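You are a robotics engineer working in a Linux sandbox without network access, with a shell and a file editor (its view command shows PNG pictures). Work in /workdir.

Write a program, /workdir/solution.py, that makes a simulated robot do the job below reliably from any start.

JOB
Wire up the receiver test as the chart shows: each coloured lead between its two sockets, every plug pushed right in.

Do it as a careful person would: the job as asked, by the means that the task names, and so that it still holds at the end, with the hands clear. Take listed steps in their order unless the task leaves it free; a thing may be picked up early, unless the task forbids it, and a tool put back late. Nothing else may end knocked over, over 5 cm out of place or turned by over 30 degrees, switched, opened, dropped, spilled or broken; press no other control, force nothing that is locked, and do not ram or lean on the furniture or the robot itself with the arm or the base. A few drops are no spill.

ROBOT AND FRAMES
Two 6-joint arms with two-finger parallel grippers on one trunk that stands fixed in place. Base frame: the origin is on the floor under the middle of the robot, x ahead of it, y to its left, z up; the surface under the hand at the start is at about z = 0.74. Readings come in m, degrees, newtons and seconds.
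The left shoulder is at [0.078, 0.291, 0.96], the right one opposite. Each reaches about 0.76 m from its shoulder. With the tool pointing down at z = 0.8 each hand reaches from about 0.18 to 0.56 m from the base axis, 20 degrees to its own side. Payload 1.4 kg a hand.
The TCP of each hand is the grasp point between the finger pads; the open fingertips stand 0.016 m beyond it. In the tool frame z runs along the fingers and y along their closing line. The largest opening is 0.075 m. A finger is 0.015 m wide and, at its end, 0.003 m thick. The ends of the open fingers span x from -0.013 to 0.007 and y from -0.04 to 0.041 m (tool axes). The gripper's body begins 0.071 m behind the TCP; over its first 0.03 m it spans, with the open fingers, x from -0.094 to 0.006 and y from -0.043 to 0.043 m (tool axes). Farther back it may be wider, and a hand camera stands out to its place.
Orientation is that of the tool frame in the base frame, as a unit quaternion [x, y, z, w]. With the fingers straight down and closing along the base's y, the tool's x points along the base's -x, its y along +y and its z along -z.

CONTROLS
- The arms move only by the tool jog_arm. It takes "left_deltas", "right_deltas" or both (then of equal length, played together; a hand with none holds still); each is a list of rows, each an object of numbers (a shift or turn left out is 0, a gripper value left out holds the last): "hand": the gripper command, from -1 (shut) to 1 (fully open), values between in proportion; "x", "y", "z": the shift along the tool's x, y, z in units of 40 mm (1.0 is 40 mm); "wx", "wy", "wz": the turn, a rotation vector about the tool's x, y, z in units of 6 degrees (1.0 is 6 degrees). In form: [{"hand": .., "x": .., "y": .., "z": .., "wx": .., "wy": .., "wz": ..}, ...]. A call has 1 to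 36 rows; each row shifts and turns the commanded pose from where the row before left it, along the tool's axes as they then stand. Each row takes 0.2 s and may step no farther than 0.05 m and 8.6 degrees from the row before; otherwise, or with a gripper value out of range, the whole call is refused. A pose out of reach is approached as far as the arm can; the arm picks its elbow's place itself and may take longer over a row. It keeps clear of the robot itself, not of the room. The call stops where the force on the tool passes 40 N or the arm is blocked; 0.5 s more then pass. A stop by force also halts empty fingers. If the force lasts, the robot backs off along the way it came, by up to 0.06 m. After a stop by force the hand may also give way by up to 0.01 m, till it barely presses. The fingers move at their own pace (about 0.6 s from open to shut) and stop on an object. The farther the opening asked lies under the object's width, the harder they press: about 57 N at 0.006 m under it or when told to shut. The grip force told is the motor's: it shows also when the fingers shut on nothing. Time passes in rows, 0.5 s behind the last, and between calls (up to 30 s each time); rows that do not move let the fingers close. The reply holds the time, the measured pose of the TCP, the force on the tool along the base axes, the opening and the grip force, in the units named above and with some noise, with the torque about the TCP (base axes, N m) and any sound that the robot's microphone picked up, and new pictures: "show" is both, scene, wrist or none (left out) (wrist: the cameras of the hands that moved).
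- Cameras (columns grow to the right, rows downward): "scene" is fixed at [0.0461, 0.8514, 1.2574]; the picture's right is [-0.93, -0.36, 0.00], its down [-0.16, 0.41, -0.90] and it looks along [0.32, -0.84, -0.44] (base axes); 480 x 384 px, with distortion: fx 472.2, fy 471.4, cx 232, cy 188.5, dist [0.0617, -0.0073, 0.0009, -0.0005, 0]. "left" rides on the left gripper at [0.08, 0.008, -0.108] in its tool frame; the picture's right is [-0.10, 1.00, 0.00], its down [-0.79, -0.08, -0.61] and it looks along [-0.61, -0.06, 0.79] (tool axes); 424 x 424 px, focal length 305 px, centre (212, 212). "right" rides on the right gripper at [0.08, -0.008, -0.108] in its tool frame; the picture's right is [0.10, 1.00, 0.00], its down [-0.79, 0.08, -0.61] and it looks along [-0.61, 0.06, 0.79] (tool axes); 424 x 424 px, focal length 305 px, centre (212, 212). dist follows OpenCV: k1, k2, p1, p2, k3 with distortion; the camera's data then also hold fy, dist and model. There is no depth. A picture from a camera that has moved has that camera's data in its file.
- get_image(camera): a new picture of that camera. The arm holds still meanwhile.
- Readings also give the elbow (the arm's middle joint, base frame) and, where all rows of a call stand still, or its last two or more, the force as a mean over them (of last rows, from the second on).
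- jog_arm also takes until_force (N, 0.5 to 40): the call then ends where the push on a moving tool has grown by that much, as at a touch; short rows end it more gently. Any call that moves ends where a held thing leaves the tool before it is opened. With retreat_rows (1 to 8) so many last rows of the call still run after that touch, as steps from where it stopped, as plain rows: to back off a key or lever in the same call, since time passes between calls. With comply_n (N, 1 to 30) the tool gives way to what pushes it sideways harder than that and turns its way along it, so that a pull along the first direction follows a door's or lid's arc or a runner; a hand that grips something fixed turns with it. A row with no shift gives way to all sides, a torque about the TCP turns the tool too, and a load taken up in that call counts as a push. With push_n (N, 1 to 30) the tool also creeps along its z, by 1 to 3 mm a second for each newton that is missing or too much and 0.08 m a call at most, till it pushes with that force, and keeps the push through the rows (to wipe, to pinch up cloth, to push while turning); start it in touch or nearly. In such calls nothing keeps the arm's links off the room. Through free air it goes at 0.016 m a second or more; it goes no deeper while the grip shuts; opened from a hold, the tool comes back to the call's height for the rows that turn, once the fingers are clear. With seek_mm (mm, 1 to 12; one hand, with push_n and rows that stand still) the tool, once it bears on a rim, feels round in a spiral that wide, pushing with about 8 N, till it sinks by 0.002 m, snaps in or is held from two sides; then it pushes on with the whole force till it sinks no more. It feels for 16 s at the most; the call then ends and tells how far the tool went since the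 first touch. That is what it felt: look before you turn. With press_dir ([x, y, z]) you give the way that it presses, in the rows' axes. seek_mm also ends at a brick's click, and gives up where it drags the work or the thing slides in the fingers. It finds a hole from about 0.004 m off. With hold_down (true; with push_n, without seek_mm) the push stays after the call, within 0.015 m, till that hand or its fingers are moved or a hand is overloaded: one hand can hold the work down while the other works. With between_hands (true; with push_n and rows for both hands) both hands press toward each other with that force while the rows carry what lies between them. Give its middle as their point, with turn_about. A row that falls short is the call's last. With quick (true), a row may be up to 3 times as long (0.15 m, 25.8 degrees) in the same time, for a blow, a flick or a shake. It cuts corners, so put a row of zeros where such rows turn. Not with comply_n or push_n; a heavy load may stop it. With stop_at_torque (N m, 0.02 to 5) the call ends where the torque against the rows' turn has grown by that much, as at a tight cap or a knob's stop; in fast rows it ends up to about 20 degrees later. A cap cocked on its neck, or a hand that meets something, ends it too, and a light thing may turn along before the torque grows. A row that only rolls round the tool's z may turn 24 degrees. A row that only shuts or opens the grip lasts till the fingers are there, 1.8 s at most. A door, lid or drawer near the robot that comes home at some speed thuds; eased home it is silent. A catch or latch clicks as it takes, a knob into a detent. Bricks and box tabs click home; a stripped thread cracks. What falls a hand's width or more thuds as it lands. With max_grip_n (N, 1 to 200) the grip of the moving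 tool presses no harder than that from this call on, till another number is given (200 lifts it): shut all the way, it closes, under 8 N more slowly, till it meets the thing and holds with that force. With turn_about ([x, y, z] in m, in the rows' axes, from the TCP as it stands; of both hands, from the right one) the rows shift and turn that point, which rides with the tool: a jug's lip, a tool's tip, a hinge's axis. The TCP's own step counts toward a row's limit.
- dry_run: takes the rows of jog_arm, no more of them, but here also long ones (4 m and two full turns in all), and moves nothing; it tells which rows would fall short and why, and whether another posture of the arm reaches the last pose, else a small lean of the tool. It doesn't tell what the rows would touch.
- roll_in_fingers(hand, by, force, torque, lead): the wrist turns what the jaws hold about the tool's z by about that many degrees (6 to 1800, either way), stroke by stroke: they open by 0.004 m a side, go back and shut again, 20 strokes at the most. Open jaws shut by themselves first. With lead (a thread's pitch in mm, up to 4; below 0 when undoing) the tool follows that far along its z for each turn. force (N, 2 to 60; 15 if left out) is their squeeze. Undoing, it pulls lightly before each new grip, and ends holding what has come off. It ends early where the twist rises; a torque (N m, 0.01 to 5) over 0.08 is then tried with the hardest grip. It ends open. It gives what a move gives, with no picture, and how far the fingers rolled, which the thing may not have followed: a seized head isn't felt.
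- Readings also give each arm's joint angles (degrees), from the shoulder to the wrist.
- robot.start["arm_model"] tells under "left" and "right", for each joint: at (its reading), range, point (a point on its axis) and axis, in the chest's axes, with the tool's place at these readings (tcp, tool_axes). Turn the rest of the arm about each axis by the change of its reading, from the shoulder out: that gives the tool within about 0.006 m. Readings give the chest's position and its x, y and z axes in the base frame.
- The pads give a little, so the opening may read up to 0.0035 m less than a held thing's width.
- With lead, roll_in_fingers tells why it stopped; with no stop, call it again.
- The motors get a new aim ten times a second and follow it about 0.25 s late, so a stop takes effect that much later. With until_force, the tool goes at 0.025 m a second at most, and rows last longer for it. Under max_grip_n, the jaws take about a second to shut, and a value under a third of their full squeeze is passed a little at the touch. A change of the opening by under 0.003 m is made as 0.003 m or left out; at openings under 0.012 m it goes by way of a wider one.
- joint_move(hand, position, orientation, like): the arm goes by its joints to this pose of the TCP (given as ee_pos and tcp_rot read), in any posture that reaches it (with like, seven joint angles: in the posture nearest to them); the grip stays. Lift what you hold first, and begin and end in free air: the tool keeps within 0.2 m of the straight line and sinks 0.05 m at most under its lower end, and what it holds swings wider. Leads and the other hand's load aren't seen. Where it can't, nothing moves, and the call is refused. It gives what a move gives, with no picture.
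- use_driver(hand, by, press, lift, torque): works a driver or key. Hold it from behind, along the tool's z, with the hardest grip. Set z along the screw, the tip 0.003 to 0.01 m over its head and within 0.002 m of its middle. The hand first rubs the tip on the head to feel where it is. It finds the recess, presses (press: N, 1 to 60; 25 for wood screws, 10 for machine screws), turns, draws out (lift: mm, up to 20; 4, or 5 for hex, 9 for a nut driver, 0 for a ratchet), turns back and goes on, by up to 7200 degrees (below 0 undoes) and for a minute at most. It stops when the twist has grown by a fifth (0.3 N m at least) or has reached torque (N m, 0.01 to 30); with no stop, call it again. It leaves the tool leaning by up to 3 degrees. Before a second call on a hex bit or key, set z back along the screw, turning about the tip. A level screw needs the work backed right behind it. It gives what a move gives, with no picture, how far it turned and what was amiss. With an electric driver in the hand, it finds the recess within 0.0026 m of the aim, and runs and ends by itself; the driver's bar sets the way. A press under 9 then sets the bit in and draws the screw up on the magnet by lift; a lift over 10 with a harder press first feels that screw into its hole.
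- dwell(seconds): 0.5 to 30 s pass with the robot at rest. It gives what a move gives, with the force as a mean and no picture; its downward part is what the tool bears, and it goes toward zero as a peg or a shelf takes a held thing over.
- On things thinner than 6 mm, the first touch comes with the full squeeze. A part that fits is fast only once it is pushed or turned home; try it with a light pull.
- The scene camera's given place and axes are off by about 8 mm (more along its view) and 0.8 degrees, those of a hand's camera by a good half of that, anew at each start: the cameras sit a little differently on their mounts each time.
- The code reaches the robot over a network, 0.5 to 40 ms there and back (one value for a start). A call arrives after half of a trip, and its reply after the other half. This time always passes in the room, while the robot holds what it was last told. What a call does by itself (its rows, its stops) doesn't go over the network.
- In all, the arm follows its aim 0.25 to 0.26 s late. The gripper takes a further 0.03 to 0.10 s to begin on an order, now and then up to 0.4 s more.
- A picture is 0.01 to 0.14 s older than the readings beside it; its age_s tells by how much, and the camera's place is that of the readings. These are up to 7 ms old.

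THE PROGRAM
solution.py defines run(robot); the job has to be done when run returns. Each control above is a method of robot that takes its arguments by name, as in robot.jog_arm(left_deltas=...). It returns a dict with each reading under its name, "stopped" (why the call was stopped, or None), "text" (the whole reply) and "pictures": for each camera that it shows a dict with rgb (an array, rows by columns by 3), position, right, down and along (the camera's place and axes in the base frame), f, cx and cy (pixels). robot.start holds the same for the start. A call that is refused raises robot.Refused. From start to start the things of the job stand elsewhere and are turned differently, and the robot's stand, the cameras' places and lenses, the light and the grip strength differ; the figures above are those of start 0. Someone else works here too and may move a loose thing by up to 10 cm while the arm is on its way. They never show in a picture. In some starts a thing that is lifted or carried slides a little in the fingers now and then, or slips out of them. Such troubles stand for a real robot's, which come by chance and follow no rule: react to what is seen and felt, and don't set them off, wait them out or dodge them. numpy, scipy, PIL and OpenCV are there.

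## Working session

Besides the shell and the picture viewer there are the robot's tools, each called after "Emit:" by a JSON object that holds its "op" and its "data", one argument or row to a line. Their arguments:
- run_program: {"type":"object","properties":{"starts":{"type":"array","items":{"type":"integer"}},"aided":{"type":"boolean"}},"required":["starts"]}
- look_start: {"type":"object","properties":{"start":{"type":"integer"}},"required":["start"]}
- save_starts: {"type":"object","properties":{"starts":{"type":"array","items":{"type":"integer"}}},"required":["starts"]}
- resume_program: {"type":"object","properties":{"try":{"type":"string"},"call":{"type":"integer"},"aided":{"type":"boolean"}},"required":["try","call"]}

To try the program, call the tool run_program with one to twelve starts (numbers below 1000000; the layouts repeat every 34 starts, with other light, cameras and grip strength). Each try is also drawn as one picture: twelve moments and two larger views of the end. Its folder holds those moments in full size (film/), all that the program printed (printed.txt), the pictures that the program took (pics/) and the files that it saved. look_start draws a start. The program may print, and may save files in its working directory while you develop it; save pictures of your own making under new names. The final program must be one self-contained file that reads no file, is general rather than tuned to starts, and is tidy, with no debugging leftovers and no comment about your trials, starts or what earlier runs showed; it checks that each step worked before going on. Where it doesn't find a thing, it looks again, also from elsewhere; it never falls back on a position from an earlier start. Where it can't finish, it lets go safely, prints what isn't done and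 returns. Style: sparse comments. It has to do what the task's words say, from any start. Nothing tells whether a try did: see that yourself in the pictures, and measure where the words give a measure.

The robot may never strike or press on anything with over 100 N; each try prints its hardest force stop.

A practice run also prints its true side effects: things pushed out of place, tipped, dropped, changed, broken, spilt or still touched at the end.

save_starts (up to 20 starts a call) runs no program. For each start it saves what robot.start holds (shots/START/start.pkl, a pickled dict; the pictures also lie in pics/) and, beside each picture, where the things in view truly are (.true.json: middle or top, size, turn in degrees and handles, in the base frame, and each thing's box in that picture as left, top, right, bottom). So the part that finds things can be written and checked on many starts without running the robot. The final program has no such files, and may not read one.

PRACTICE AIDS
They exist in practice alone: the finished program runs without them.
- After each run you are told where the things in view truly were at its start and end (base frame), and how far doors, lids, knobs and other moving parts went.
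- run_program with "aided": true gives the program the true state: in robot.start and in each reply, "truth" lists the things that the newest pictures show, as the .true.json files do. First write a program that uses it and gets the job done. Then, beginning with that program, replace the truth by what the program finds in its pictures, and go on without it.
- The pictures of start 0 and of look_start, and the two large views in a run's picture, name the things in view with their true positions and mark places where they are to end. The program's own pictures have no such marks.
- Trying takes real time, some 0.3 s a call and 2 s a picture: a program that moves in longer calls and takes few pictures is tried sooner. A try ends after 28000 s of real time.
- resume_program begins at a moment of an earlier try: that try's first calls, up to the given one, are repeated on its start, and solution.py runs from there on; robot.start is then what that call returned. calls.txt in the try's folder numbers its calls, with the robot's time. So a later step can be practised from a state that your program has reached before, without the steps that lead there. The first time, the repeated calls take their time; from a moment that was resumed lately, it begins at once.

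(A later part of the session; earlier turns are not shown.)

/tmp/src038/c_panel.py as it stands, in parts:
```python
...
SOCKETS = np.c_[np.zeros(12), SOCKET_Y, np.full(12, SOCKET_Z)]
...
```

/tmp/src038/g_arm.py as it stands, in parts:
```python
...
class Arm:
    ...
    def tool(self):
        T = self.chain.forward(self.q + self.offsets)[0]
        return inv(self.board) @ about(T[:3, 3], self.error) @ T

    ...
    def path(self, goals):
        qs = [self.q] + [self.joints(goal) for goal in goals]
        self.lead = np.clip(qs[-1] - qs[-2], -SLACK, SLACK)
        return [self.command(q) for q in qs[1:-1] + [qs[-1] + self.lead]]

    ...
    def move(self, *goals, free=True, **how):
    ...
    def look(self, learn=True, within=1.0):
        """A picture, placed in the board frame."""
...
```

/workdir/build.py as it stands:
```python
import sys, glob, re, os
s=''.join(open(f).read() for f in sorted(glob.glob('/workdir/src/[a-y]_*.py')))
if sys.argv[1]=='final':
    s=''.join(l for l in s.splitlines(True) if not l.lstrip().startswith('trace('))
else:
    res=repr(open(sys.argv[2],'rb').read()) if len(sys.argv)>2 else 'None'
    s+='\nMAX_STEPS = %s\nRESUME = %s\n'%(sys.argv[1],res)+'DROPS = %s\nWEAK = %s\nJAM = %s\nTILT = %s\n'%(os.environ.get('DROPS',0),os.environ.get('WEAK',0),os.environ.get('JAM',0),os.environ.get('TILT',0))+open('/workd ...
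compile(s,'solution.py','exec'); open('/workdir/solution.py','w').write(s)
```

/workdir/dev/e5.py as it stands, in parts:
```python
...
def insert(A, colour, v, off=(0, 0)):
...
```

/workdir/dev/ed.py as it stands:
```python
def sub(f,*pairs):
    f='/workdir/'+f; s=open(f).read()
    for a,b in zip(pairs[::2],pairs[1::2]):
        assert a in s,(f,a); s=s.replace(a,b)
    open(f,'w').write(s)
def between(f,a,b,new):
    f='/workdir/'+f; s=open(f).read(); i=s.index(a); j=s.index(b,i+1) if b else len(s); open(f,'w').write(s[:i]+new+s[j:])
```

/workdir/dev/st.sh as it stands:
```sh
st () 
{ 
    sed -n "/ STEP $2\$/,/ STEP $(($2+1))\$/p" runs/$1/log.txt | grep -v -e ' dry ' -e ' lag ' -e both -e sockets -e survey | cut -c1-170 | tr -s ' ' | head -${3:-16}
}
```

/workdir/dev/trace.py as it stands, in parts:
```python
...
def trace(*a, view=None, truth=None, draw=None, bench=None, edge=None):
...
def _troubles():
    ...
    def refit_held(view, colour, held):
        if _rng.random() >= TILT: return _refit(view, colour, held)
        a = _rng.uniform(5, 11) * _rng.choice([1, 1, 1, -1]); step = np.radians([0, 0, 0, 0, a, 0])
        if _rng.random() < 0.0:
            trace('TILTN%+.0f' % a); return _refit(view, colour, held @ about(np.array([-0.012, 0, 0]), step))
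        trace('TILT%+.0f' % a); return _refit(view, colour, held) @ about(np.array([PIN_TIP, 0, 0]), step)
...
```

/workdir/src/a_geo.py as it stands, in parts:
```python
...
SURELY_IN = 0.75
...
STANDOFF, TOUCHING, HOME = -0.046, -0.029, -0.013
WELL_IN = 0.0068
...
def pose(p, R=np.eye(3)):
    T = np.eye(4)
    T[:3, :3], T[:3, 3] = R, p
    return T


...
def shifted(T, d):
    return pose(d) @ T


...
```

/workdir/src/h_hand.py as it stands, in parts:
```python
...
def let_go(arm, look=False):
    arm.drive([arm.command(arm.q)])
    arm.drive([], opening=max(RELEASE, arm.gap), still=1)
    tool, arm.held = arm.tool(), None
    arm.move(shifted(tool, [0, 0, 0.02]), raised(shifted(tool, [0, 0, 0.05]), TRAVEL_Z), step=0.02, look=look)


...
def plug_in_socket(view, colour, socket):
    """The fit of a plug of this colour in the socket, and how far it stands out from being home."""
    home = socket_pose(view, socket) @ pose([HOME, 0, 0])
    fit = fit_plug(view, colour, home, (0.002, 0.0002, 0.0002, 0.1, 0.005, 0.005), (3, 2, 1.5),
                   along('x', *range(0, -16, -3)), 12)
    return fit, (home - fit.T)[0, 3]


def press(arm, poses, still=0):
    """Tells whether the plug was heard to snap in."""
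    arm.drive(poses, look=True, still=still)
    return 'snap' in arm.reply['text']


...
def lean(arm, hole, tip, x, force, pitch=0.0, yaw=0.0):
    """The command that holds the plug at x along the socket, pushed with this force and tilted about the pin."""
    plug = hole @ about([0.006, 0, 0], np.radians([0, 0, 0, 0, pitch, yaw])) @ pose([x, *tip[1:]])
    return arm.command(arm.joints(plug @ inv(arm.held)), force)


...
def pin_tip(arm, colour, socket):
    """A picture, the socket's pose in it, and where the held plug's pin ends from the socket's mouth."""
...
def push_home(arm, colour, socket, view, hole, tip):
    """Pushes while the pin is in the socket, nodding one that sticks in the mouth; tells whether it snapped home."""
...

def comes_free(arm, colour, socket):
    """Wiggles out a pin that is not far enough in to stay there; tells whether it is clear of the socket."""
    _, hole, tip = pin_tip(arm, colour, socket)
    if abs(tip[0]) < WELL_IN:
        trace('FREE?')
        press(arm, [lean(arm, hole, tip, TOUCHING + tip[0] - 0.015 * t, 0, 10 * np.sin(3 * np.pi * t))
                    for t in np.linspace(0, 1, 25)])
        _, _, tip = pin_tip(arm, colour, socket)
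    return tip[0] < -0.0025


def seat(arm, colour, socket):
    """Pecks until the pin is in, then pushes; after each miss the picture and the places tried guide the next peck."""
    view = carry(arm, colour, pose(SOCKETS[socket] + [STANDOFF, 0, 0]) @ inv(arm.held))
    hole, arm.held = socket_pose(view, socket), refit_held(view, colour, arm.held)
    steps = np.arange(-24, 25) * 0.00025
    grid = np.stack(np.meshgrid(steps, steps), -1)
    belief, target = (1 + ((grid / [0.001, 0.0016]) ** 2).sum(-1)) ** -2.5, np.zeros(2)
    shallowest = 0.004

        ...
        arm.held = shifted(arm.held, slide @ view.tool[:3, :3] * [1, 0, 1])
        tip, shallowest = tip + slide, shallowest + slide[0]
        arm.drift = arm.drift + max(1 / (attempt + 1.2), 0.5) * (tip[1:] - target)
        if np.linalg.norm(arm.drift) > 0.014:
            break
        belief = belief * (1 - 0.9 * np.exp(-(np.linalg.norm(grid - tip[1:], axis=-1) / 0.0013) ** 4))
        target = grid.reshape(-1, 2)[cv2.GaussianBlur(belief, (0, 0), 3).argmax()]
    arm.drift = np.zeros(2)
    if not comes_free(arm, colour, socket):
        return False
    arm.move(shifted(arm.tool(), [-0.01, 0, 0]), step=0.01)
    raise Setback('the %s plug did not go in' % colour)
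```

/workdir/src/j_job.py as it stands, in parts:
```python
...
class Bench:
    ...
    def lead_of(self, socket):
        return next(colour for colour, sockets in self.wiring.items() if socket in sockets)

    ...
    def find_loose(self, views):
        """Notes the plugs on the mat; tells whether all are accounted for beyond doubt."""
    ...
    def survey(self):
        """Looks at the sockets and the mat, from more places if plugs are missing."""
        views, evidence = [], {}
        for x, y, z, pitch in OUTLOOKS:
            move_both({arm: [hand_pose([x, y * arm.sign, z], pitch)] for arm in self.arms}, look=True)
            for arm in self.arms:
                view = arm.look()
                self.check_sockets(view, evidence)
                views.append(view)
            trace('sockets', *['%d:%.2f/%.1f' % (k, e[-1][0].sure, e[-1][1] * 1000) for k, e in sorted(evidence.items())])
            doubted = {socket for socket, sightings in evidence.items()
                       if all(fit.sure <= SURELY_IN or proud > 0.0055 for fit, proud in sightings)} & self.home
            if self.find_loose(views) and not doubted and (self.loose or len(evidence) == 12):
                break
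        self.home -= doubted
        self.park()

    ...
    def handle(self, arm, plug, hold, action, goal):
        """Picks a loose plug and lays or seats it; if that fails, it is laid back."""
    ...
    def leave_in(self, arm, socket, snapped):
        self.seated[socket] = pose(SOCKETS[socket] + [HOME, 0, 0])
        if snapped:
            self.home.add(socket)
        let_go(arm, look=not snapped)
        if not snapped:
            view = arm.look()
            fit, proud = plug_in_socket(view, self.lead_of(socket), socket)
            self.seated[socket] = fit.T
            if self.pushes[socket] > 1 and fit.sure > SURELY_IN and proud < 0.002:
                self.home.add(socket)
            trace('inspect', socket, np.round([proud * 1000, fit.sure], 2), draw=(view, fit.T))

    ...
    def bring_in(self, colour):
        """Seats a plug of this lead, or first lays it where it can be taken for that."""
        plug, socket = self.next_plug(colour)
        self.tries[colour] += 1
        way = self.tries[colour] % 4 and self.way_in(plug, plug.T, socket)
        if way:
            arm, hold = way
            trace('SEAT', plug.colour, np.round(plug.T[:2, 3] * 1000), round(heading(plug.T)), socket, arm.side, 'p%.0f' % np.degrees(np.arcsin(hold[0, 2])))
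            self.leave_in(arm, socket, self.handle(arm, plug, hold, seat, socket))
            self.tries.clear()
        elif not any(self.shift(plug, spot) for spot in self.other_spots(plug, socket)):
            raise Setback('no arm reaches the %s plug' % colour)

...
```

```bash
cd /workdir && dev/sm.sh '040_start314' | cut -c1-200 | sed -n 10,32p; . dev/st.sh; st 040_start314 9 60 | grep -E 'inspect|sockets|survey|look' | tail -8 | cut -c1-220;  st 040_start314 10 60 | grep -vE 'lag|dry' | cut -c1-220
```

```text
8@122 SEAT green -58 -188 -41 5 R p38 g(0,-1) t-2 t0 t6 P snap s8
9@138 SEAT black -43 111 -8 1 L p38 g(0,-2) TILT+11 t-3 t3 P t4 NOD P STOPPED stopped in row 6 (left hand): the force on the tool passed its limit at 42  t4 NOD P STOPPED stopped in row 6 (left hand):
10@160 AGAIN 1 L SETBACK the black plug is not where it was s7
11@165 AGAIN 1 L SETBACK the black plug is not where it was s? s7
12@171 AGAIN 1 L SETBACK the black plug is not where it was s6 s7
13@177 AGAIN 1 L SETBACK the black plug is not where it was s6 s7
14@183 AGAIN 1 L SETBACK the black plug is not where it was s7
15@188 AGAIN 1 L SETBACK the black plug is not where it was s7
16@193 SEAT black -55 95 -26 2 L p38 g(-2,-1) TILT+10 t-2 t3 P t5 NOD P t5 NOD P STOPPED stopped in row 7 (left hand): the force on the tool passed its limit at 40  t5 t5 FREE? t-2 i-0.45 s6 s7
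17@215 SEAT black -30 156 16 2 L p38 g(-2,-1) t4 P snap s6
18@229 SHIFT white -65 -246 -1 -62 -256 0 R p38 g(-2,-2) s6
19@248 SEAT blue -46 -113 8 11 R p38 g(1,-2) TILT+6 t-2 t3 P t6 NOD P snap s5
20@267 SEAT blue -56 -95 44 8 R p38 g(-2,0) HELD[-0.0, 0.3]4.8 0. 0.5/90 t-2 t0 t0 t6 P snap s4
21@284 SEAT red -66 246 1 0 L p38 g(0,-1) HELD[0.0, 0.3] 4.4 -0.8 0.9/90 t-1 t1 t6 P snap s3
22@301 SEAT red -62 303 23 3 L p38 nofix#169 g(1,-2) TILT+5 HELD[-0.0, 0.4] 4.7 -0.2 0.6/90 t3 P t7 NOD P snap s2
23@320 SEAT white -63 -256 -7 10 R p38 g(-2,-1) t-2 t3 P snap s1
24@335 SEAT white -62 -299 -37 9 R p38 nofix#184 nofix#185 g(1,0) TILT+10 t-5 t-2 t3 P t4 NOD P t5 NOD P snap s0 s0 s1
25@357 SEAT black -31 193 1 1 L p38 g(0,0) TILT-7 HELD[0.0, 0.0] 5.4 -0.7 -0.7/90 t3 P STOPPED stopped in row 9 (left hand): the arm was blocked; the commanded pose is no t4 NOD P STOPPED stopped in r
26@377 s0 s0 s0
27@381 s0 s0 s0
28@385
386 658.1 END real 1278 s
 151 246.7 look left True [ 0.7 0.8 -0.3] [ 0. -0.1 0. ] #79
 153 252.0 look left True [-0.5 -0. 0.1] [ 0.1 0.2 -0. ] #80
 154 252.0 look left True [-0.5 -0.1 -0. ] [0. 0. 0.] #81
 155 257.8 look left True [ 0. 1.2 -0.3] [0. 0.1 0.1] #82
 158 260.8 look left True [-1. 1.6 -0.4] [-0. -0. 0.] #83
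 158 260.8 inspect 1 [-0.42 0.58]
 159 262.8 look left True [1. 0.4 0.8] [ 0.2 -0.5 0.4] #84
 159 262.8 look right True [ 0.7 -1.3 0.8] [ 0.1 -0.3 -0.1] #85
 160 266.2 STEP 10
 162 266.2 AGAIN 1 left
 163 267.9 move left [-30. 192. 116.] off [-1.7 2.7 -2.8] None
 163 267.9 look left True [-1.5 0.4 0.3] [-0.2 0.2 -0.2] #86
 163 267.9 recheck [1.8 0.3 0. ]
 163 267.9 plug [-12.7 192. 53.2] [-2.1 0. 1.4] [0.2 0.26 0.01] [0. 0. 1.2] | true-est [-15.3 1.5 -46.2] 90
 163 267.9 SETBACK the black plug is not where it was
 164 269.9 look left True [ 1. -0.4 -0.5] [ 0.4 -0.3 0.2] #87
 164 269.9 look right True [-0.6 1.1 -0.6] [-0.1 -0.2 0.1] #88
 165 273.6 STEP 11
```

```bash
cd /workdir && grep -n 'sockets\|survey' runs/040_start314/log.txt | sed -n 20,30p | cut -c1-200; python3 dev/show.py 040_start314 a.png 3 1.3 82 83 84 bare=1; sed -n '/^def fit_plug/,/^def lying_plugs/p' src/d_plug.py
```

```text
305: 121  189.0 survey False red -64,304,-0 red -64,246,0 bla -43,111,-7 bla -60,89,10 blu -62,-86,-8 blu -44,-113,6 gre -58,-188,-41 whi -64,-246,-1 whi -64,-304,-0
344: 137  218.8 sockets 0:0.00/0.0 2:0.25/-1.0 4:1.14/-0.9 5:1.50/0.1 6:1.25/-0.8 7:1.44/-0.4 9:0.24/-1.4 10:0.42/-1.4 11:0.07/0.3
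345: 137  218.8 survey False red -64,304,-0 red -64,246,0 bla -43,111,-8 bla -60,89,10 blu -62,-86,-8 blu -44,-113,7 whi -64,-246,-1 whi -64,-304,0
403: 159  262.8 sockets 0:0.05/-1.0 2:0.34/-0.6 4:1.05/-1.1 5:1.29/-0.5 6:1.21/-0.9 7:1.39/0.4 9:0.18/-0.7 11:0.12/-0.9
404: 159  262.8 survey False red -65,304,-0 red -65,246,0 bla -55,95,-26 blu -62,-86,-8 blu -45,-113,7 whi -64,-246,-1 whi -64,-304,-0
423: 164  269.9 sockets 0:0.00/0.0 2:0.47/2.7 4:1.01/-1.0 5:1.56/0.0 6:1.23/-0.7 7:1.40/-0.2 9:0.24/-0.6 11:0.10/0.6
424: 164  269.9 survey False red -65,304,-0 red -65,246,-0 bla -55,95,-26 blu -62,-86,-8 blu -45,-113,8 whi -64,-246,-1 whi -64,-304,-0
443: 169  277.4 sockets 0:0.10/-0.8 2:0.39/2.1 4:1.06/-1.1 5:1.54/-0.6 6:1.29/-0.8 7:1.46/0.7 9:0.22/-0.6 11:0.08/-0.7
444: 169  277.4 survey True red -65,304,-0 red -65,246,-0 bla -55,95,-26 blu -62,-86,-9 blu -52,-114,7 whi -64,-246,-1 whi -64,-304,-0
450: 170  280.1 sockets 0:0.00/-0.1 2:0.39/2.1 3:0.00/0.0 4:1.26/-1.0 5:1.54/-0.6 6:1.29/-0.8 7:1.55/-0.6 8:0.07/-0.1 9:0.22/-0.6 11:0.08/-0.7
451: 170  280.1 survey False red -64,305,-0 red -65,246,-0 bla -55,95,-26 blu -62,-86,-9 blu -45,-113,8 whi -64,-246,-1 whi -64,-304,-0
def fit_plug(view, colour, T, sigma, reaches, starts=((0, 0, 0),), wariness=20):
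    """Refines a plug's pose from several starts; sigma says how far it may shift and turn, in its own axes."""
    fits, contrast, share = [], plug_contrast(view, colour), view.shares[colour]
    for start in starts:
        guess = T @ pose(start)
        change, found, seen = align(view.seen_from(guess), contrast, plug_outline, np.eye(4), np.zeros(3),
                                    sigma, reaches, floor=0.015)
        body = draw_plug(np.zeros_like(view.hidden), view, guess @ change)
        ring = cv2.dilate(body, np.ones((11, 11))) - cv2.dilate(body, np.ones((3, 3)))
        fits.append(Fit(guess @ change, found / max(seen, 12), cv2.mean(share, body)[0], cv2.mean(share, ring)[0]))
    return max(fits, key=lambda fit: fit.sure - wariness * distance(fit.T, T))


def along(axis, *millimetres):
    return np.outer(millimetres, np.eye(3)['xyz'.index(axis)]) / 1000


def draw_plug(image, view, T, origin=0, grown=0.0):
    sides = (-0.0055 - grown, 0.0055 + grown)
    corners = list(itertools.product((PLUG_REAR - 4 * grown, PLUG_FRONT + grown), sides, sides))
    uv = np.clip(view.project(place(T, corners)) - origin, -2000, 2000)
    return cv2.fillConvexPoly(image, cv2.convexHull(np.round(uv * 16).astype(np.int32)), 1, shift=4)


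def tail_share(view, share, T):
    """How much of a cord shows behind the plug."""
    behind = [[[x, y, 0] for y in np.linspace(-0.004, 0.004, 9)] for x in np.arange(-0.044, -0.023, 0.004)]
    uv = view.project(place(T, behind))
    return (view.lookup(share, uv) * view.sees(uv)).max(1).mean()


def pin_share(view, T):
    """How clearly a bright pin stands out in front of the plug."""
    ahead = [[[x, y, 0] for x in np.linspace(0.018, 0.026, 5)] for y in (-0.004, -0.001, 0, 0.001, 0.004)]
    uv = view.project(place(T, ahead))
    across = view.lookup(view.log, uv).mean((1, 2))
    return np.clip((across[1:4].max() - max(across[0], across[4])) / 0.15, 0, 1) if view.sees(uv).all() else 0.5


def match_plug(view, own, filled, middle):
    """The lying plug near a spot whose silhouette is best filled and has least of its own colour around it."""
    scale = view.f / ((middle - view.T[:3, 3]) @ view.T[:3, 2])
    half, reach, rim = int(0.028 * scale), int(0.011 * scale), int(0.003 * scale)
    at, side = np.round(view.project(middle)), 2 * (half + reach) + 1
    inner, outer = (cv2.getRectSubPix(np.pad(image, 1), (side, side), at + 1) for image in (filled, own))
    tries = []
    for yaw in range(-90, 90, 10):
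        mask = draw_plug(np.zeros((2 * half + 1,) * 2, np.float32), view, pose(middle, turn('z', yaw)), at - half)
        ring = cv2.dilate(mask, np.ones((2 * rim + 1,) * 2)) - mask
        match = (cv2.matchTemplate(inner, mask / mask.sum(), cv2.TM_CCORR)
                 - cv2.matchTemplate(outer, ring / ring.sum(), cv2.TM_CCORR))
        _, score, _, shift = cv2.minMaxLoc(match)
        tries.append((score, pose(view.on_plane(view.project(middle) + shift - reach, 2, REST_Z), turn('z', yaw))))
    score, T = max(tries, key=lambda t: t[0])
    ways = T, T @ pose([PLUG_REAR + PLUG_FRONT, 0, 0], turn('z', 180))
    return score, max(ways, key=lambda T: tail_share(view, own, T) + pin_share(view, T))


def lying_plugs(view, colour):
```

View /workdir/v/a.png

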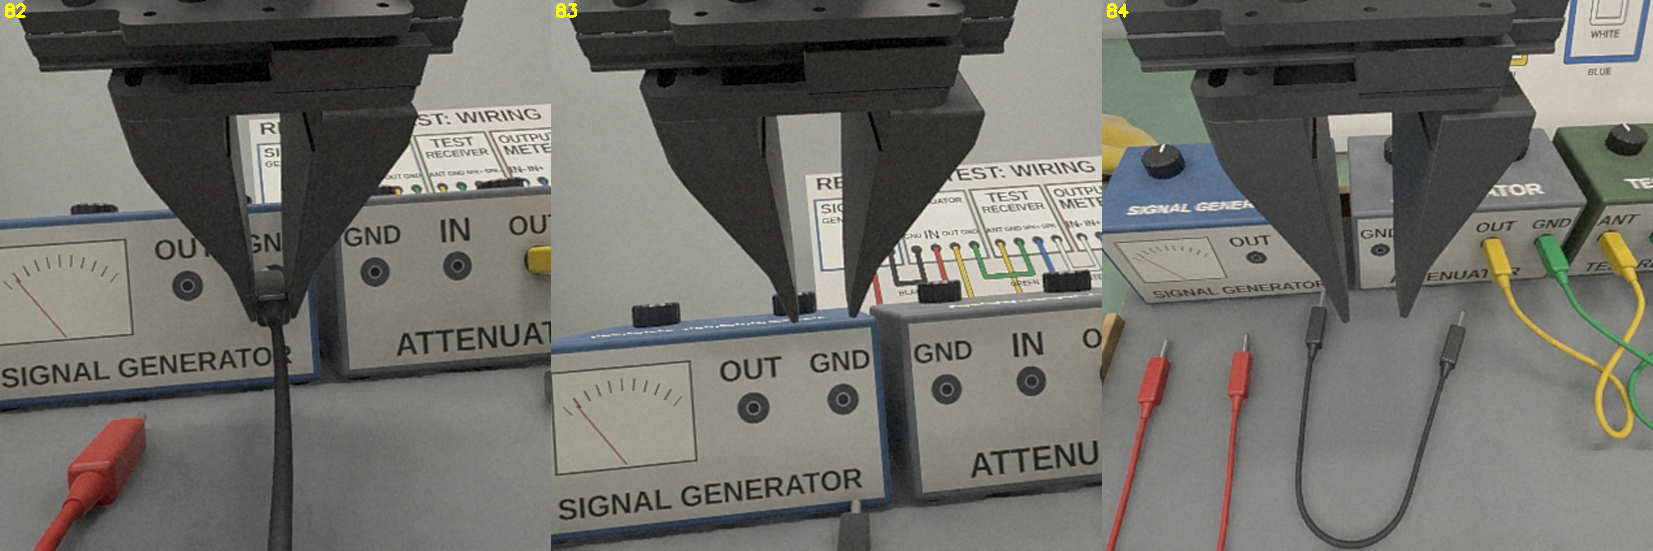

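```bash
cd /workdir && python3 - <<'EOF'
import sys; sys.path.insert(0,'dev')
from ed import *
between('src/h_hand.py','def comes_free','def seat','''def comes_free(arm, colour, socket, hole, tip):
    """Wiggles the plug and draws it back; tells whether the pin came out, for one that is caught brings the box."""
    trace('FREE?')
    press(arm, [lean(arm, hole, tip, TOUCHING + tip[0] - 0.008 * t, 0, 10 * np.sin(3 * np.pi * t))
                for t in np.linspace(0, 1, 25)])
    depth = pin_tip(arm, colour, socket)[2][0]
    arm.move(shifted(arm.tool(), [-0.016, 0, 0]), step=0.01, free=False, look=True)
    return pin_tip(arm, colour, socket)[2][0] < min(0, depth - 0.005)


''')
sub('src/h_hand.py','''    if not comes_free(arm, colour, socket):
        return False
    arm.move(shifted(arm.tool(), [-0.01, 0, 0]), step=0.01)
''','''    _, hole, tip = pin_tip(arm, colour, socket)
    if tip[0] > WELL_IN:
        return False
    if not comes_free(arm, colour, socket, hole, tip):
        return push_home(arm, colour, socket, *pin_tip(arm, colour, socket))
''')
sub('src/j_job.py','''        views, evidence = [], {}
''','''        views, evidence = [], {}
        self.seated = {socket: T for socket, T in self.seated.items() if socket in self.home}
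''','''        self.seated[socket] = pose(SOCKETS[socket] + [HOME, 0, 0])
        if snapped:
            self.home.add(socket)
        let_go(arm, look=not snapped)
        if not snapped:
            view = arm.look()
            fit, proud = plug_in_socket(view, self.lead_of(socket), socket)
            self.seated[socket] = fit.T
            if self.pushes[socket] > 1 and fit.sure > SURELY_IN and proud < 0.002:
''','''        """Lets go; a plug that was not heard to snap counts as home if it stands flush after several pushes."""
        self.seated[socket] = pose(SOCKETS[socket] + [HOME, 0, 0])
        if snapped:
            self.home.add(socket)
        let_go(arm, look=not snapped)
        if not snapped:
            view = arm.look()
            fit, proud = plug_in_socket(view, self.lead_of(socket), socket)
            if self.pushes[socket] > 1 and fit.sure > SURELY_IN and proud < 0.002:
''','''            self.leave_in(arm, socket, self.handle(arm, plug, hold, seat, socket))
''','''            self.pushes[socket] = 0
            self.leave_in(arm, socket, self.handle(arm, plug, hold, seat, socket))
''')
EOF
sed -n '/def survey/,/def obstacles/p' src/j_job.py
```

```text
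    def survey(self):
        """Looks at the sockets and the mat, from more places if plugs are missing."""
        views, evidence = [], {}
        self.seated = {socket: T for socket, T in self.seated.items() if socket in self.home}
        for x, y, z, pitch in OUTLOOKS:
            move_both({arm: [hand_pose([x, y * arm.sign, z], pitch)] for arm in self.arms}, look=True)
            for arm in self.arms:
                view = arm.look()
                self.check_sockets(view, evidence)
                views.append(view)
            trace('sockets', *['%d:%.2f/%.1f' % (k, e[-1][0].sure, e[-1][1] * 1000) for k, e in sorted(evidence.items())])
            doubted = {socket for socket, sightings in evidence.items()
                       if all(fit.sure <= SURELY_IN or proud > 0.0055 for fit, proud in sightings)} & self.home
            if self.find_loose(views) and not doubted and (self.loose or len(evidence) == 12):
                break
        self.home -= doubted
        self.park()

    def obstacles(self, plug):
```

```bash
cd /workdir && python3 - <<'EOF'
import sys; sys.path.insert(0,'dev')
from ed import *
sub('src/j_job.py','''        self.seated = {socket: T for socket, T in self.seated.items() if socket in self.home}
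''','','''            if self.find_loose(views) and not doubted and (self.loose or len(evidence) == 12):
                break
''','''            counted = self.find_loose(views)
            wanted = set(self.seated) - self.home if self.loose else set(range(12))
            if counted and not doubted and wanted <= set(evidence):
                break
''','''            fit, proud = plug_in_socket(view, self.lead_of(socket), socket)
            if self.pushes''','''            fit, proud = plug_in_socket(view, self.lead_of(socket), socket)
            self.seated[socket] = fit.T
            if self.pushes''')
sub('dev/trace.py','_rng.uniform(5, 11)','_rng.uniform(6, 12)')
EOF
TILT=0.6 python3 build.py 40
```

```text
(no output)
```

Emit:
{"op": "run_program", "data": {
  "starts": [332,311,331,314],
  "aided": true
}}

```text
start 332: the program ran to its end; ended at 542 s after 326 calls; force stops 0; side effects: none; picture: runs/041_start332/film.png
truly, at the start (base frame, m): red test lead middle [0.343, 0.302, 0.753]; red banana plug middle [0.43, 0.33, 0.756], turned -91.0 degrees; red banana plug middle [0.43, 0.272, 0.756], turned -91.0 degrees; black test lead middle [0.34, 0.082, 0.753]; black banana plug middle [0.428, 0.11, 0.756], turned -91.0 degrees; black banana plug middle [0.427, 0.052, 0.756], turned -91.0 degrees; yellow test lead middle [0.341, 0.192, 0.753]; yellow banana plug middle [0.429, 0.22, 0.756], turned -91.0 degrees; yellow banana plug middle [0.429, 0.162, 0.756], turned -91.0 degrees; green test lead middle [0.338, -0.138, 0.753]; green banana plug middle [0.425, -0.11, 0.756], turned -91.0 degrees; green banana plug middle [0.425, -0.168, 0.756], turned -91.0 degrees; blue test lead middle [0.339, -0.028, 0.753];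 blue banana plug middle [0.427, 0.0, 0.756], turned -91.0 degrees; blue banana plug middle [0.426, -0.058, 0.756], turned -91.0 degrees; white test lead middle [0.336, -0.248, 0.753]
truly, at the end (base frame, m): red test lead middle [0.41, 0.195, 0.791]; red banana plug middle [0.484, 0.13, 0.802], turned -91.0 degrees; red banana plug middle [0.485, 0.258, 0.802], turned -90.0 degrees; black test lead middle [0.401, 0.179, 0.79]; black banana plug middle [0.485, 0.218, 0.802], turned -91.0 degrees; black banana plug middle [0.484, 0.17, 0.802], turned -91.0 degrees; yellow test lead middle [0.408, 0.043, 0.789]; yellow banana plug middle [0.481, 0.002, 0.802], turned -91.0 degrees; yellow banana plug middle [0.483, 0.09, 0.802], turned -90.0 degrees; green test lead middle [0.407, 0.01, 0.792]; green banana plug middle [0.481, -0.038, 0.802], turned -91.0 degrees; green banana plug middle [0.483, 0.05, 0.802], turned -90.0 degrees; blue test lead middle [0.398, -0.141, 0.79]; blue banana plug middle [0.481, -0.079, 0.802], turned -90.0 degrees; blue banana plug middle [0.479, -0.206, 0.802], turned -91.0 degrees; white test lead middle [0.4, -0.136, 0.794]
Planning anew: the red plug did not go in.
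12 of 12 plugs are pushed home.

start 311: the program ran to its end; ended at 1203 s after 684 calls; force stops 0; side effects: none; picture: runs/041_start311/film.png
truly, at the start (base frame, m): red test lead middle [0.284, 0.214, 0.753]; red banana plug middle [0.371, 0.243, 0.756], turned -90.0 degrees; red banana plug middle [0.371, 0.185, 0.756], turned -90.0 degrees; black test lead middle [0.284, -0.006, 0.753]; black banana plug middle [0.372, 0.023, 0.756], turned -90.0 degrees; black banana plug middle [0.372, -0.035, 0.756], turned -90.0 degrees; yellow test lead middle [0.284, 0.104, 0.753]; yellow banana plug middle [0.371, 0.133, 0.756], turned -90.0 degrees; yellow banana plug middle [0.372, 0.075, 0.756], turned -90.0 degrees; green test lead middle [0.285, -0.226, 0.753]; green banana plug middle [0.373, -0.197, 0.756], turned -90.0 degrees; green banana plug middle [0.373, -0.255, 0.756], turned -90.0 degrees; blue test lead middle [0.285, -0.116, 0.753]; blue banana plug middle [0.372, -0.087, 0.756], turned -90.0 degrees; blue banana plug middle [0.373, -0.145, 0.756], turned -90.0 degrees; white test lead middle [0.286, -0.336, 0.753]
truly, at the end (base frame, m): red test lead middle [0.363, 0.108, 0.8]; red banana plug middle [0.436, 0.043, 0.802], turned -91.0 degrees; red banana plug middle [0.436, 0.171, 0.802], turned -90.0 degrees; black test lead middle [0.351, 0.106, 0.786]; black banana plug middle [0.436, 0.131, 0.802], turned -90.0 degrees; black banana plug middle [0.436, 0.083, 0.802], turned -90.0 degrees; yellow test lead middle [0.361, -0.044, 0.789]; yellow banana plug middle [0.436, -0.085, 0.802], turned -90.0 degrees; yellow banana plug middle [0.436, 0.003, 0.802], turned -90.0 degrees; green test lead middle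 [0.361, -0.078, 0.792]; green banana plug middle [0.436, -0.125, 0.802], turned -91.0 degrees; green banana plug middle [0.436, -0.037, 0.802], turned -90.0 degrees; blue test lead middle [0.353, -0.227, 0.79]; blue banana plug middle [0.436, -0.165, 0.802], turned -90.0 degrees; blue banana plug middle [0.435, -0.29, 0.802], turned -91.0 degrees; white test lead middle [0.355, -0.221, 0.794]
Planning anew: the green plug did not go in.
Planning anew: the green plug did not go in.
Planning anew: a pose is out of reach.
Planning anew: the fingers do not get down beside the green plug.
Planning anew: the black plug did not go in.
Planning anew: the black plug did not go in.
Planning anew: the black plug did not go in.
Planning anew: the black plug did not go in.
Planning anew: the black plug did not go in.
Planning anew: the black plug did not go in.
Planning anew: the white plug did not go in.
Planning anew: the white plug did not go in.
12 of 12 plugs are pushed home.

start 331: the program ran to its end; ended at 809 s after 446 calls; force stops 0; side effects: none; picture: runs/041_start331/film.png
truly, at the start (base frame, m): red test lead middle [0.383, 0.151, 0.753]; red banana plug middle [0.471, 0.18, 0.756], turned -90.0 degrees; red banana plug middle [0.47, 0.122, 0.756], turned -90.0 degrees; black test lead middle [0.382, -0.069, 0.753]; black banana plug middle [0.47, -0.04, 0.756], turned -90.0 degrees; black banana plug middle [0.469, -0.098, 0.756], turned -90.0 degrees; yellow test lead middle [0.383, 0.041, 0.753]; yellow banana plug middle [0.47, 0.07, 0.756], turned -90.0 degrees; yellow banana plug middle [0.47, 0.012, 0.756], turned -90.0 degrees; green test lead middle [0.381, -0.289, 0.753]; green banana plug middle [0.469, -0.26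, 0.756], turned -90.0 degrees; green banana plug middle [0.468, -0.318, 0.756], turned -90.0 degrees; blue test lead middle [0.382, -0.179, 0.753]; blue banana plug middle [0.469, -0.15, 0.756], turned -90.0 degrees; blue banana plug middle [0.469, -0.208, 0.756], turned -90.0 degrees; white test lead middle [0.381, -0.399, 0.753]
truly, at the end (base frame, m): red test lead middle [0.457, 0.042, 0.799]; red banana plug middle [0.529, -0.02, 0.802], turned -91.0 degrees; red banana plug middle [0.53, 0.107, 0.802], turned -89.0 degrees; black test lead middle [0.444, 0.043, 0.787]; black banana plug middle [0.53, 0.067, 0.802], turned -90.0 degrees; black banana plug middle [0.529, 0.019, 0.802], turned -90.0 degrees; yellow test lead middle [0.455, -0.109, 0.788]; yellow banana plug middle [0.529, -0.148, 0.802], turned -90.0 degrees; yellow banana plug middle [0.529, -0.061, 0.802], turned -90.0 degrees; green test lead middle [0.453, -0.142, 0.792]; green banana plug middle [0.529, -0.188, 0.802], turned -91.0 degrees; green banana plug middle [0.529, -0.101, 0.802], turned -90.0 degrees; blue test lead middle [0.446, -0.291, 0.792]; blue banana plug middle [0.529, -0.229, 0.802], turned -90.0 degrees; blue banana plug middle [0.528, -0.354, 0.802], turned -91.0 degrees; white test lead middle [0.448, -0.29, 0.797]
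Planning anew: the fingers did not close well on the blue plug.
Planning anew: the white plug did not go in.
Planning anew: the white plug did not go in.
Planning anew: the white plug did not go in.
12 of 12 plugs are pushed home.

start 314: the program ran to its end; ended at 742 s after 432 calls; force stops 1, the hardest at 40 N; side effects: none; picture: runs/041_start314/film.png
truly, at the start (base frame, m): red test lead middle [0.344, 0.35, 0.753]; red banana plug middle [0.431, 0.381, 0.756], turned -89.0 degrees; red banana plug middle [0.432, 0.323, 0.756], turned -89.0 degrees; black test lead middle [0.348, 0.13, 0.753]; black banana plug middle [0.435, 0.161, 0.756], turned -89.0 degrees; black banana plug middle [0.436, 0.103, 0.756], turned -89.0 degrees; yellow test lead middle [0.346, 0.24, 0.753]; yellow banana plug middle [0.433, 0.271, 0.756], turned -89.0 degrees; yellow banana plug middle [0.434, 0.213, 0.756], turned -89.0 degrees; green test lead middle [0.351, -0.089, 0.753]; green banana plug middle [0.438, -0.059, 0.756], turned -89.0 degrees; green banana plug middle [0.439, -0.117, 0.756], turned -89.0 degrees; blue test lead middle [0.349, 0.02, 0.753]; blue banana plug middle [0.436, 0.051, 0.756], turned -89.0 degrees; blue banana plug middle [0.437, -0.007, 0.756], turned -89.0 degrees; white test lead middle [0.353, -0.199, 0.753]
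truly, at the end (base frame, m): red test lead middle [0.42, 0.244, 0.799]; red banana plug middle [0.493, 0.182, 0.802], turned -90.0 degrees; red banana plug middle [0.491, 0.31, 0.802], turned -88.0 degrees; black test lead middle [0.407, 0.244, 0.786]; black banana plug middle [0.492, 0.27, 0.802], turned -89.0 degrees; black banana plug middle [0.492, 0.222, 0.802], turned -89.0 degrees; yellow test lead middle [0.421, 0.093, 0.789]; yellow banana plug middle [0.496, 0.054, 0.802], turned -89.0 degrees; yellow banana plug middle [0.494, 0.142, 0.802], turned -89.0 degrees; green test lead middle [0.42, 0.06, 0.792]; green banana plug middle [0.496, 0.014, 0.802], turned -89.0 degrees; green banana plug middle [0.495, 0.102, 0.802], turned -89.0 degrees; blue test lead middle [0.417, -0.091, 0.79]; blue banana plug middle [0.497, -0.026, 0.802], turned -89.0 degrees; blue banana plug middle [0.499, -0.154, 0.802], turned -89.0 degrees; white test lead middle [0.418, -0.087, 0.794]
Planning anew: the blue plug did not go in.
12 of 12 plugs are pushed home.
```

```bash
cd /workdir && dev/sm.sh '041_*' 1 | sed 's/STOPPED stopped in row [0-9]* ([a-z]* hand): the arm was blocked; the commanded pose is[a-z ]\{0,3\}/BLK /g; s/STOPPED stopped in row \([0-9]*\) ([a-z]* hand): the force on the tool passed its limit at 4[0-9]*/FORCE\1/g; s/HELD[^/]*\/[0-9]*//' | grep -E '==|FREE|FORCE|BLOCKED|reach' | cut -c1-200; python3 build.py final && python3 dev/lint.py; wc solution.py; grep -nE 'trace|RESUME|MAX_STEPS|open\(|pickle' solution.py; cp solution.py /tmp/final042.py; rm -rf /tmp/src042; cp -r src /tmp/src042
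```

```text
== 041_start311
8@122 SEAT green -65 -137 0 7 R p38 g(-1,-2) TILT+11 t-2 t3 P t4 NOD P t5 NOD P t6 t6 FREE? t0 t-17 SETBACK the green plug did not go in s10
9@148 SEAT green -65 -138 -4 7 R p38 g(-1,-1) TILT+11 t-2 t3 P t4 NOD P t5 NOD P t6 t6 FREE? t2 t-15 SETBACK the green plug did not go in s10
10@174 SEAT green -62 -137 -9 7 L p38 g(-1,1) <left hand out of reach, appr> <left hand out of reach, appr> SETBACK a pose is out of reach <left hand out of reach, appr> <left hand out of reach, appr>
11@190 SHIFT green -60 -131 -12 -40 -131 0 R p38 BLOCKED [ 2.6 -0.1 5.9] BLOCKED [4.5 2.6 6.7] BLOCKED [2.9 0.7 4.5] SETBACK the fingers do not get down beside the green plug s9 s10
14@246 SEAT black -46 113 -8 1 L p38 g(-1,-1) TILT+10  t1 t-3 t2 P t4 NOD P t5 NOD P t5 t5 FREE? t0 t-18 SETBACK the black plug did not go in s8
15@274 SEAT black -45 113 -15 1 L p38 g(-3,0) TILT+10  t-2 t0 t3 P t5 NOD P t7 t7 FREE? t2 t-16 SETBACK the black plug did not go in s8
16@298 SEAT black -42 111 -23 1 R p38 g(-1,1) TILT+12  t-2 t0 t0 t0 t4 P t4 NOD P t5 NOD P t6 t6 FREE? t-2 t-24 SETBACK the black plug did not go in s8
18@346 SEAT black -38 104 -30 1 L p38 g(-1,-2) TILT+10  t-1 t2 P t4 NOD P t5 t5 FREE? t2 t-15 SETBACK the black plug did not go in s8
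20@397 SEAT black -55 91 -24 2 L p38 g(-2,0) TILT+8  t-2 t0 t0 t4 P t6 NOD P t6 t6 FREE? t2 t-15 SETBACK the black plug did not go in s8
21@426 SEAT black -52 92 -21 2 L p38 g(-1,-2) TILT+9  t2 P t3 NOD P t3 NOD P t4 t4 FREE? t-3 t-21 SETBACK the black plug did not go in s8
30@580 SEAT white -64 -258 -6 10 R p38 g(-1,-1) TILT+7 t1 t0 t0 t-4 t2 P t4 NOD P t4 t5 FREE? t-2 t-21 SETBACK the white plug did not go in s2
31@605 SEAT white -63 -259 -19 10 R p38 g(-1,0) TILT+11 t-3 t-1 t3 P t6 t6 FREE? t2 t-13 SETBACK the white plug did not go in s2
== 041_start314
8@120 SEAT green -64 -136 0 7 R p38 g(-1,-2) TILT-10 t2 P t3 NOD P t3 NOD P t6 t6 FREE? t4 t4 t4 P t11 P snap s9
15@252 SEAT blue -44 -110 9 11 R p38 g(0,-2) TILT+12 t-1 t3 P t5 NOD P FORCE8 t5 NOD P t5 t5 FREE? t1 t-12 SETBACK the blue plug did not go in s6
== 041_start331
19@327 SEAT white -65 -255 -3 10 R p38 g(0,0) TILT-11 t-3 t-1 t4 P BLK t4 NOD P BLK t5 NOD P BLK t8 t5 FREE? t6 t-3 SETBACK the white plug did not go in s2
21@371 SEAT white -59 -297 -35 9 R p38 nofix#197 nofix#198 g(0,0) TILT+11 t-4 t1 t1 t2 P t3 NOD P t5 t5 FREE? t-2 t-17 nofix#209 SETBACK the white plug did not go in s1
22@397 SEAT white -56 -297 -47 9 R p38 nofix#213 nofix#214 g(-1,-1) TILT+8 t-5 t1 t2 P t4 NOD P BLK 4 NOD P t6 t5 FREE? t3 t-11 nofix#225 SETBACK the white plug did not go in s1
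23@424 SEAT white -49 -303 -51 9 R p38 nofix#229 nofix#230 g(0,0) TILT+6 t-3 t3 P t6 NOD P snap s0 s0 <left hand out of reach, appr> nofix#239 s0
== 041_start332
14@212 SEAT red -65 246 0 0 L p38 g(0,0) TILT-10 t2 P BLK  t2 NOD P BLK  t3 NOD P BLK  t5 t5 FREE? t3 t-7 SETBACK the red plug did not go in s4
1279 lines
 1278  7891 61534 solution.py
```

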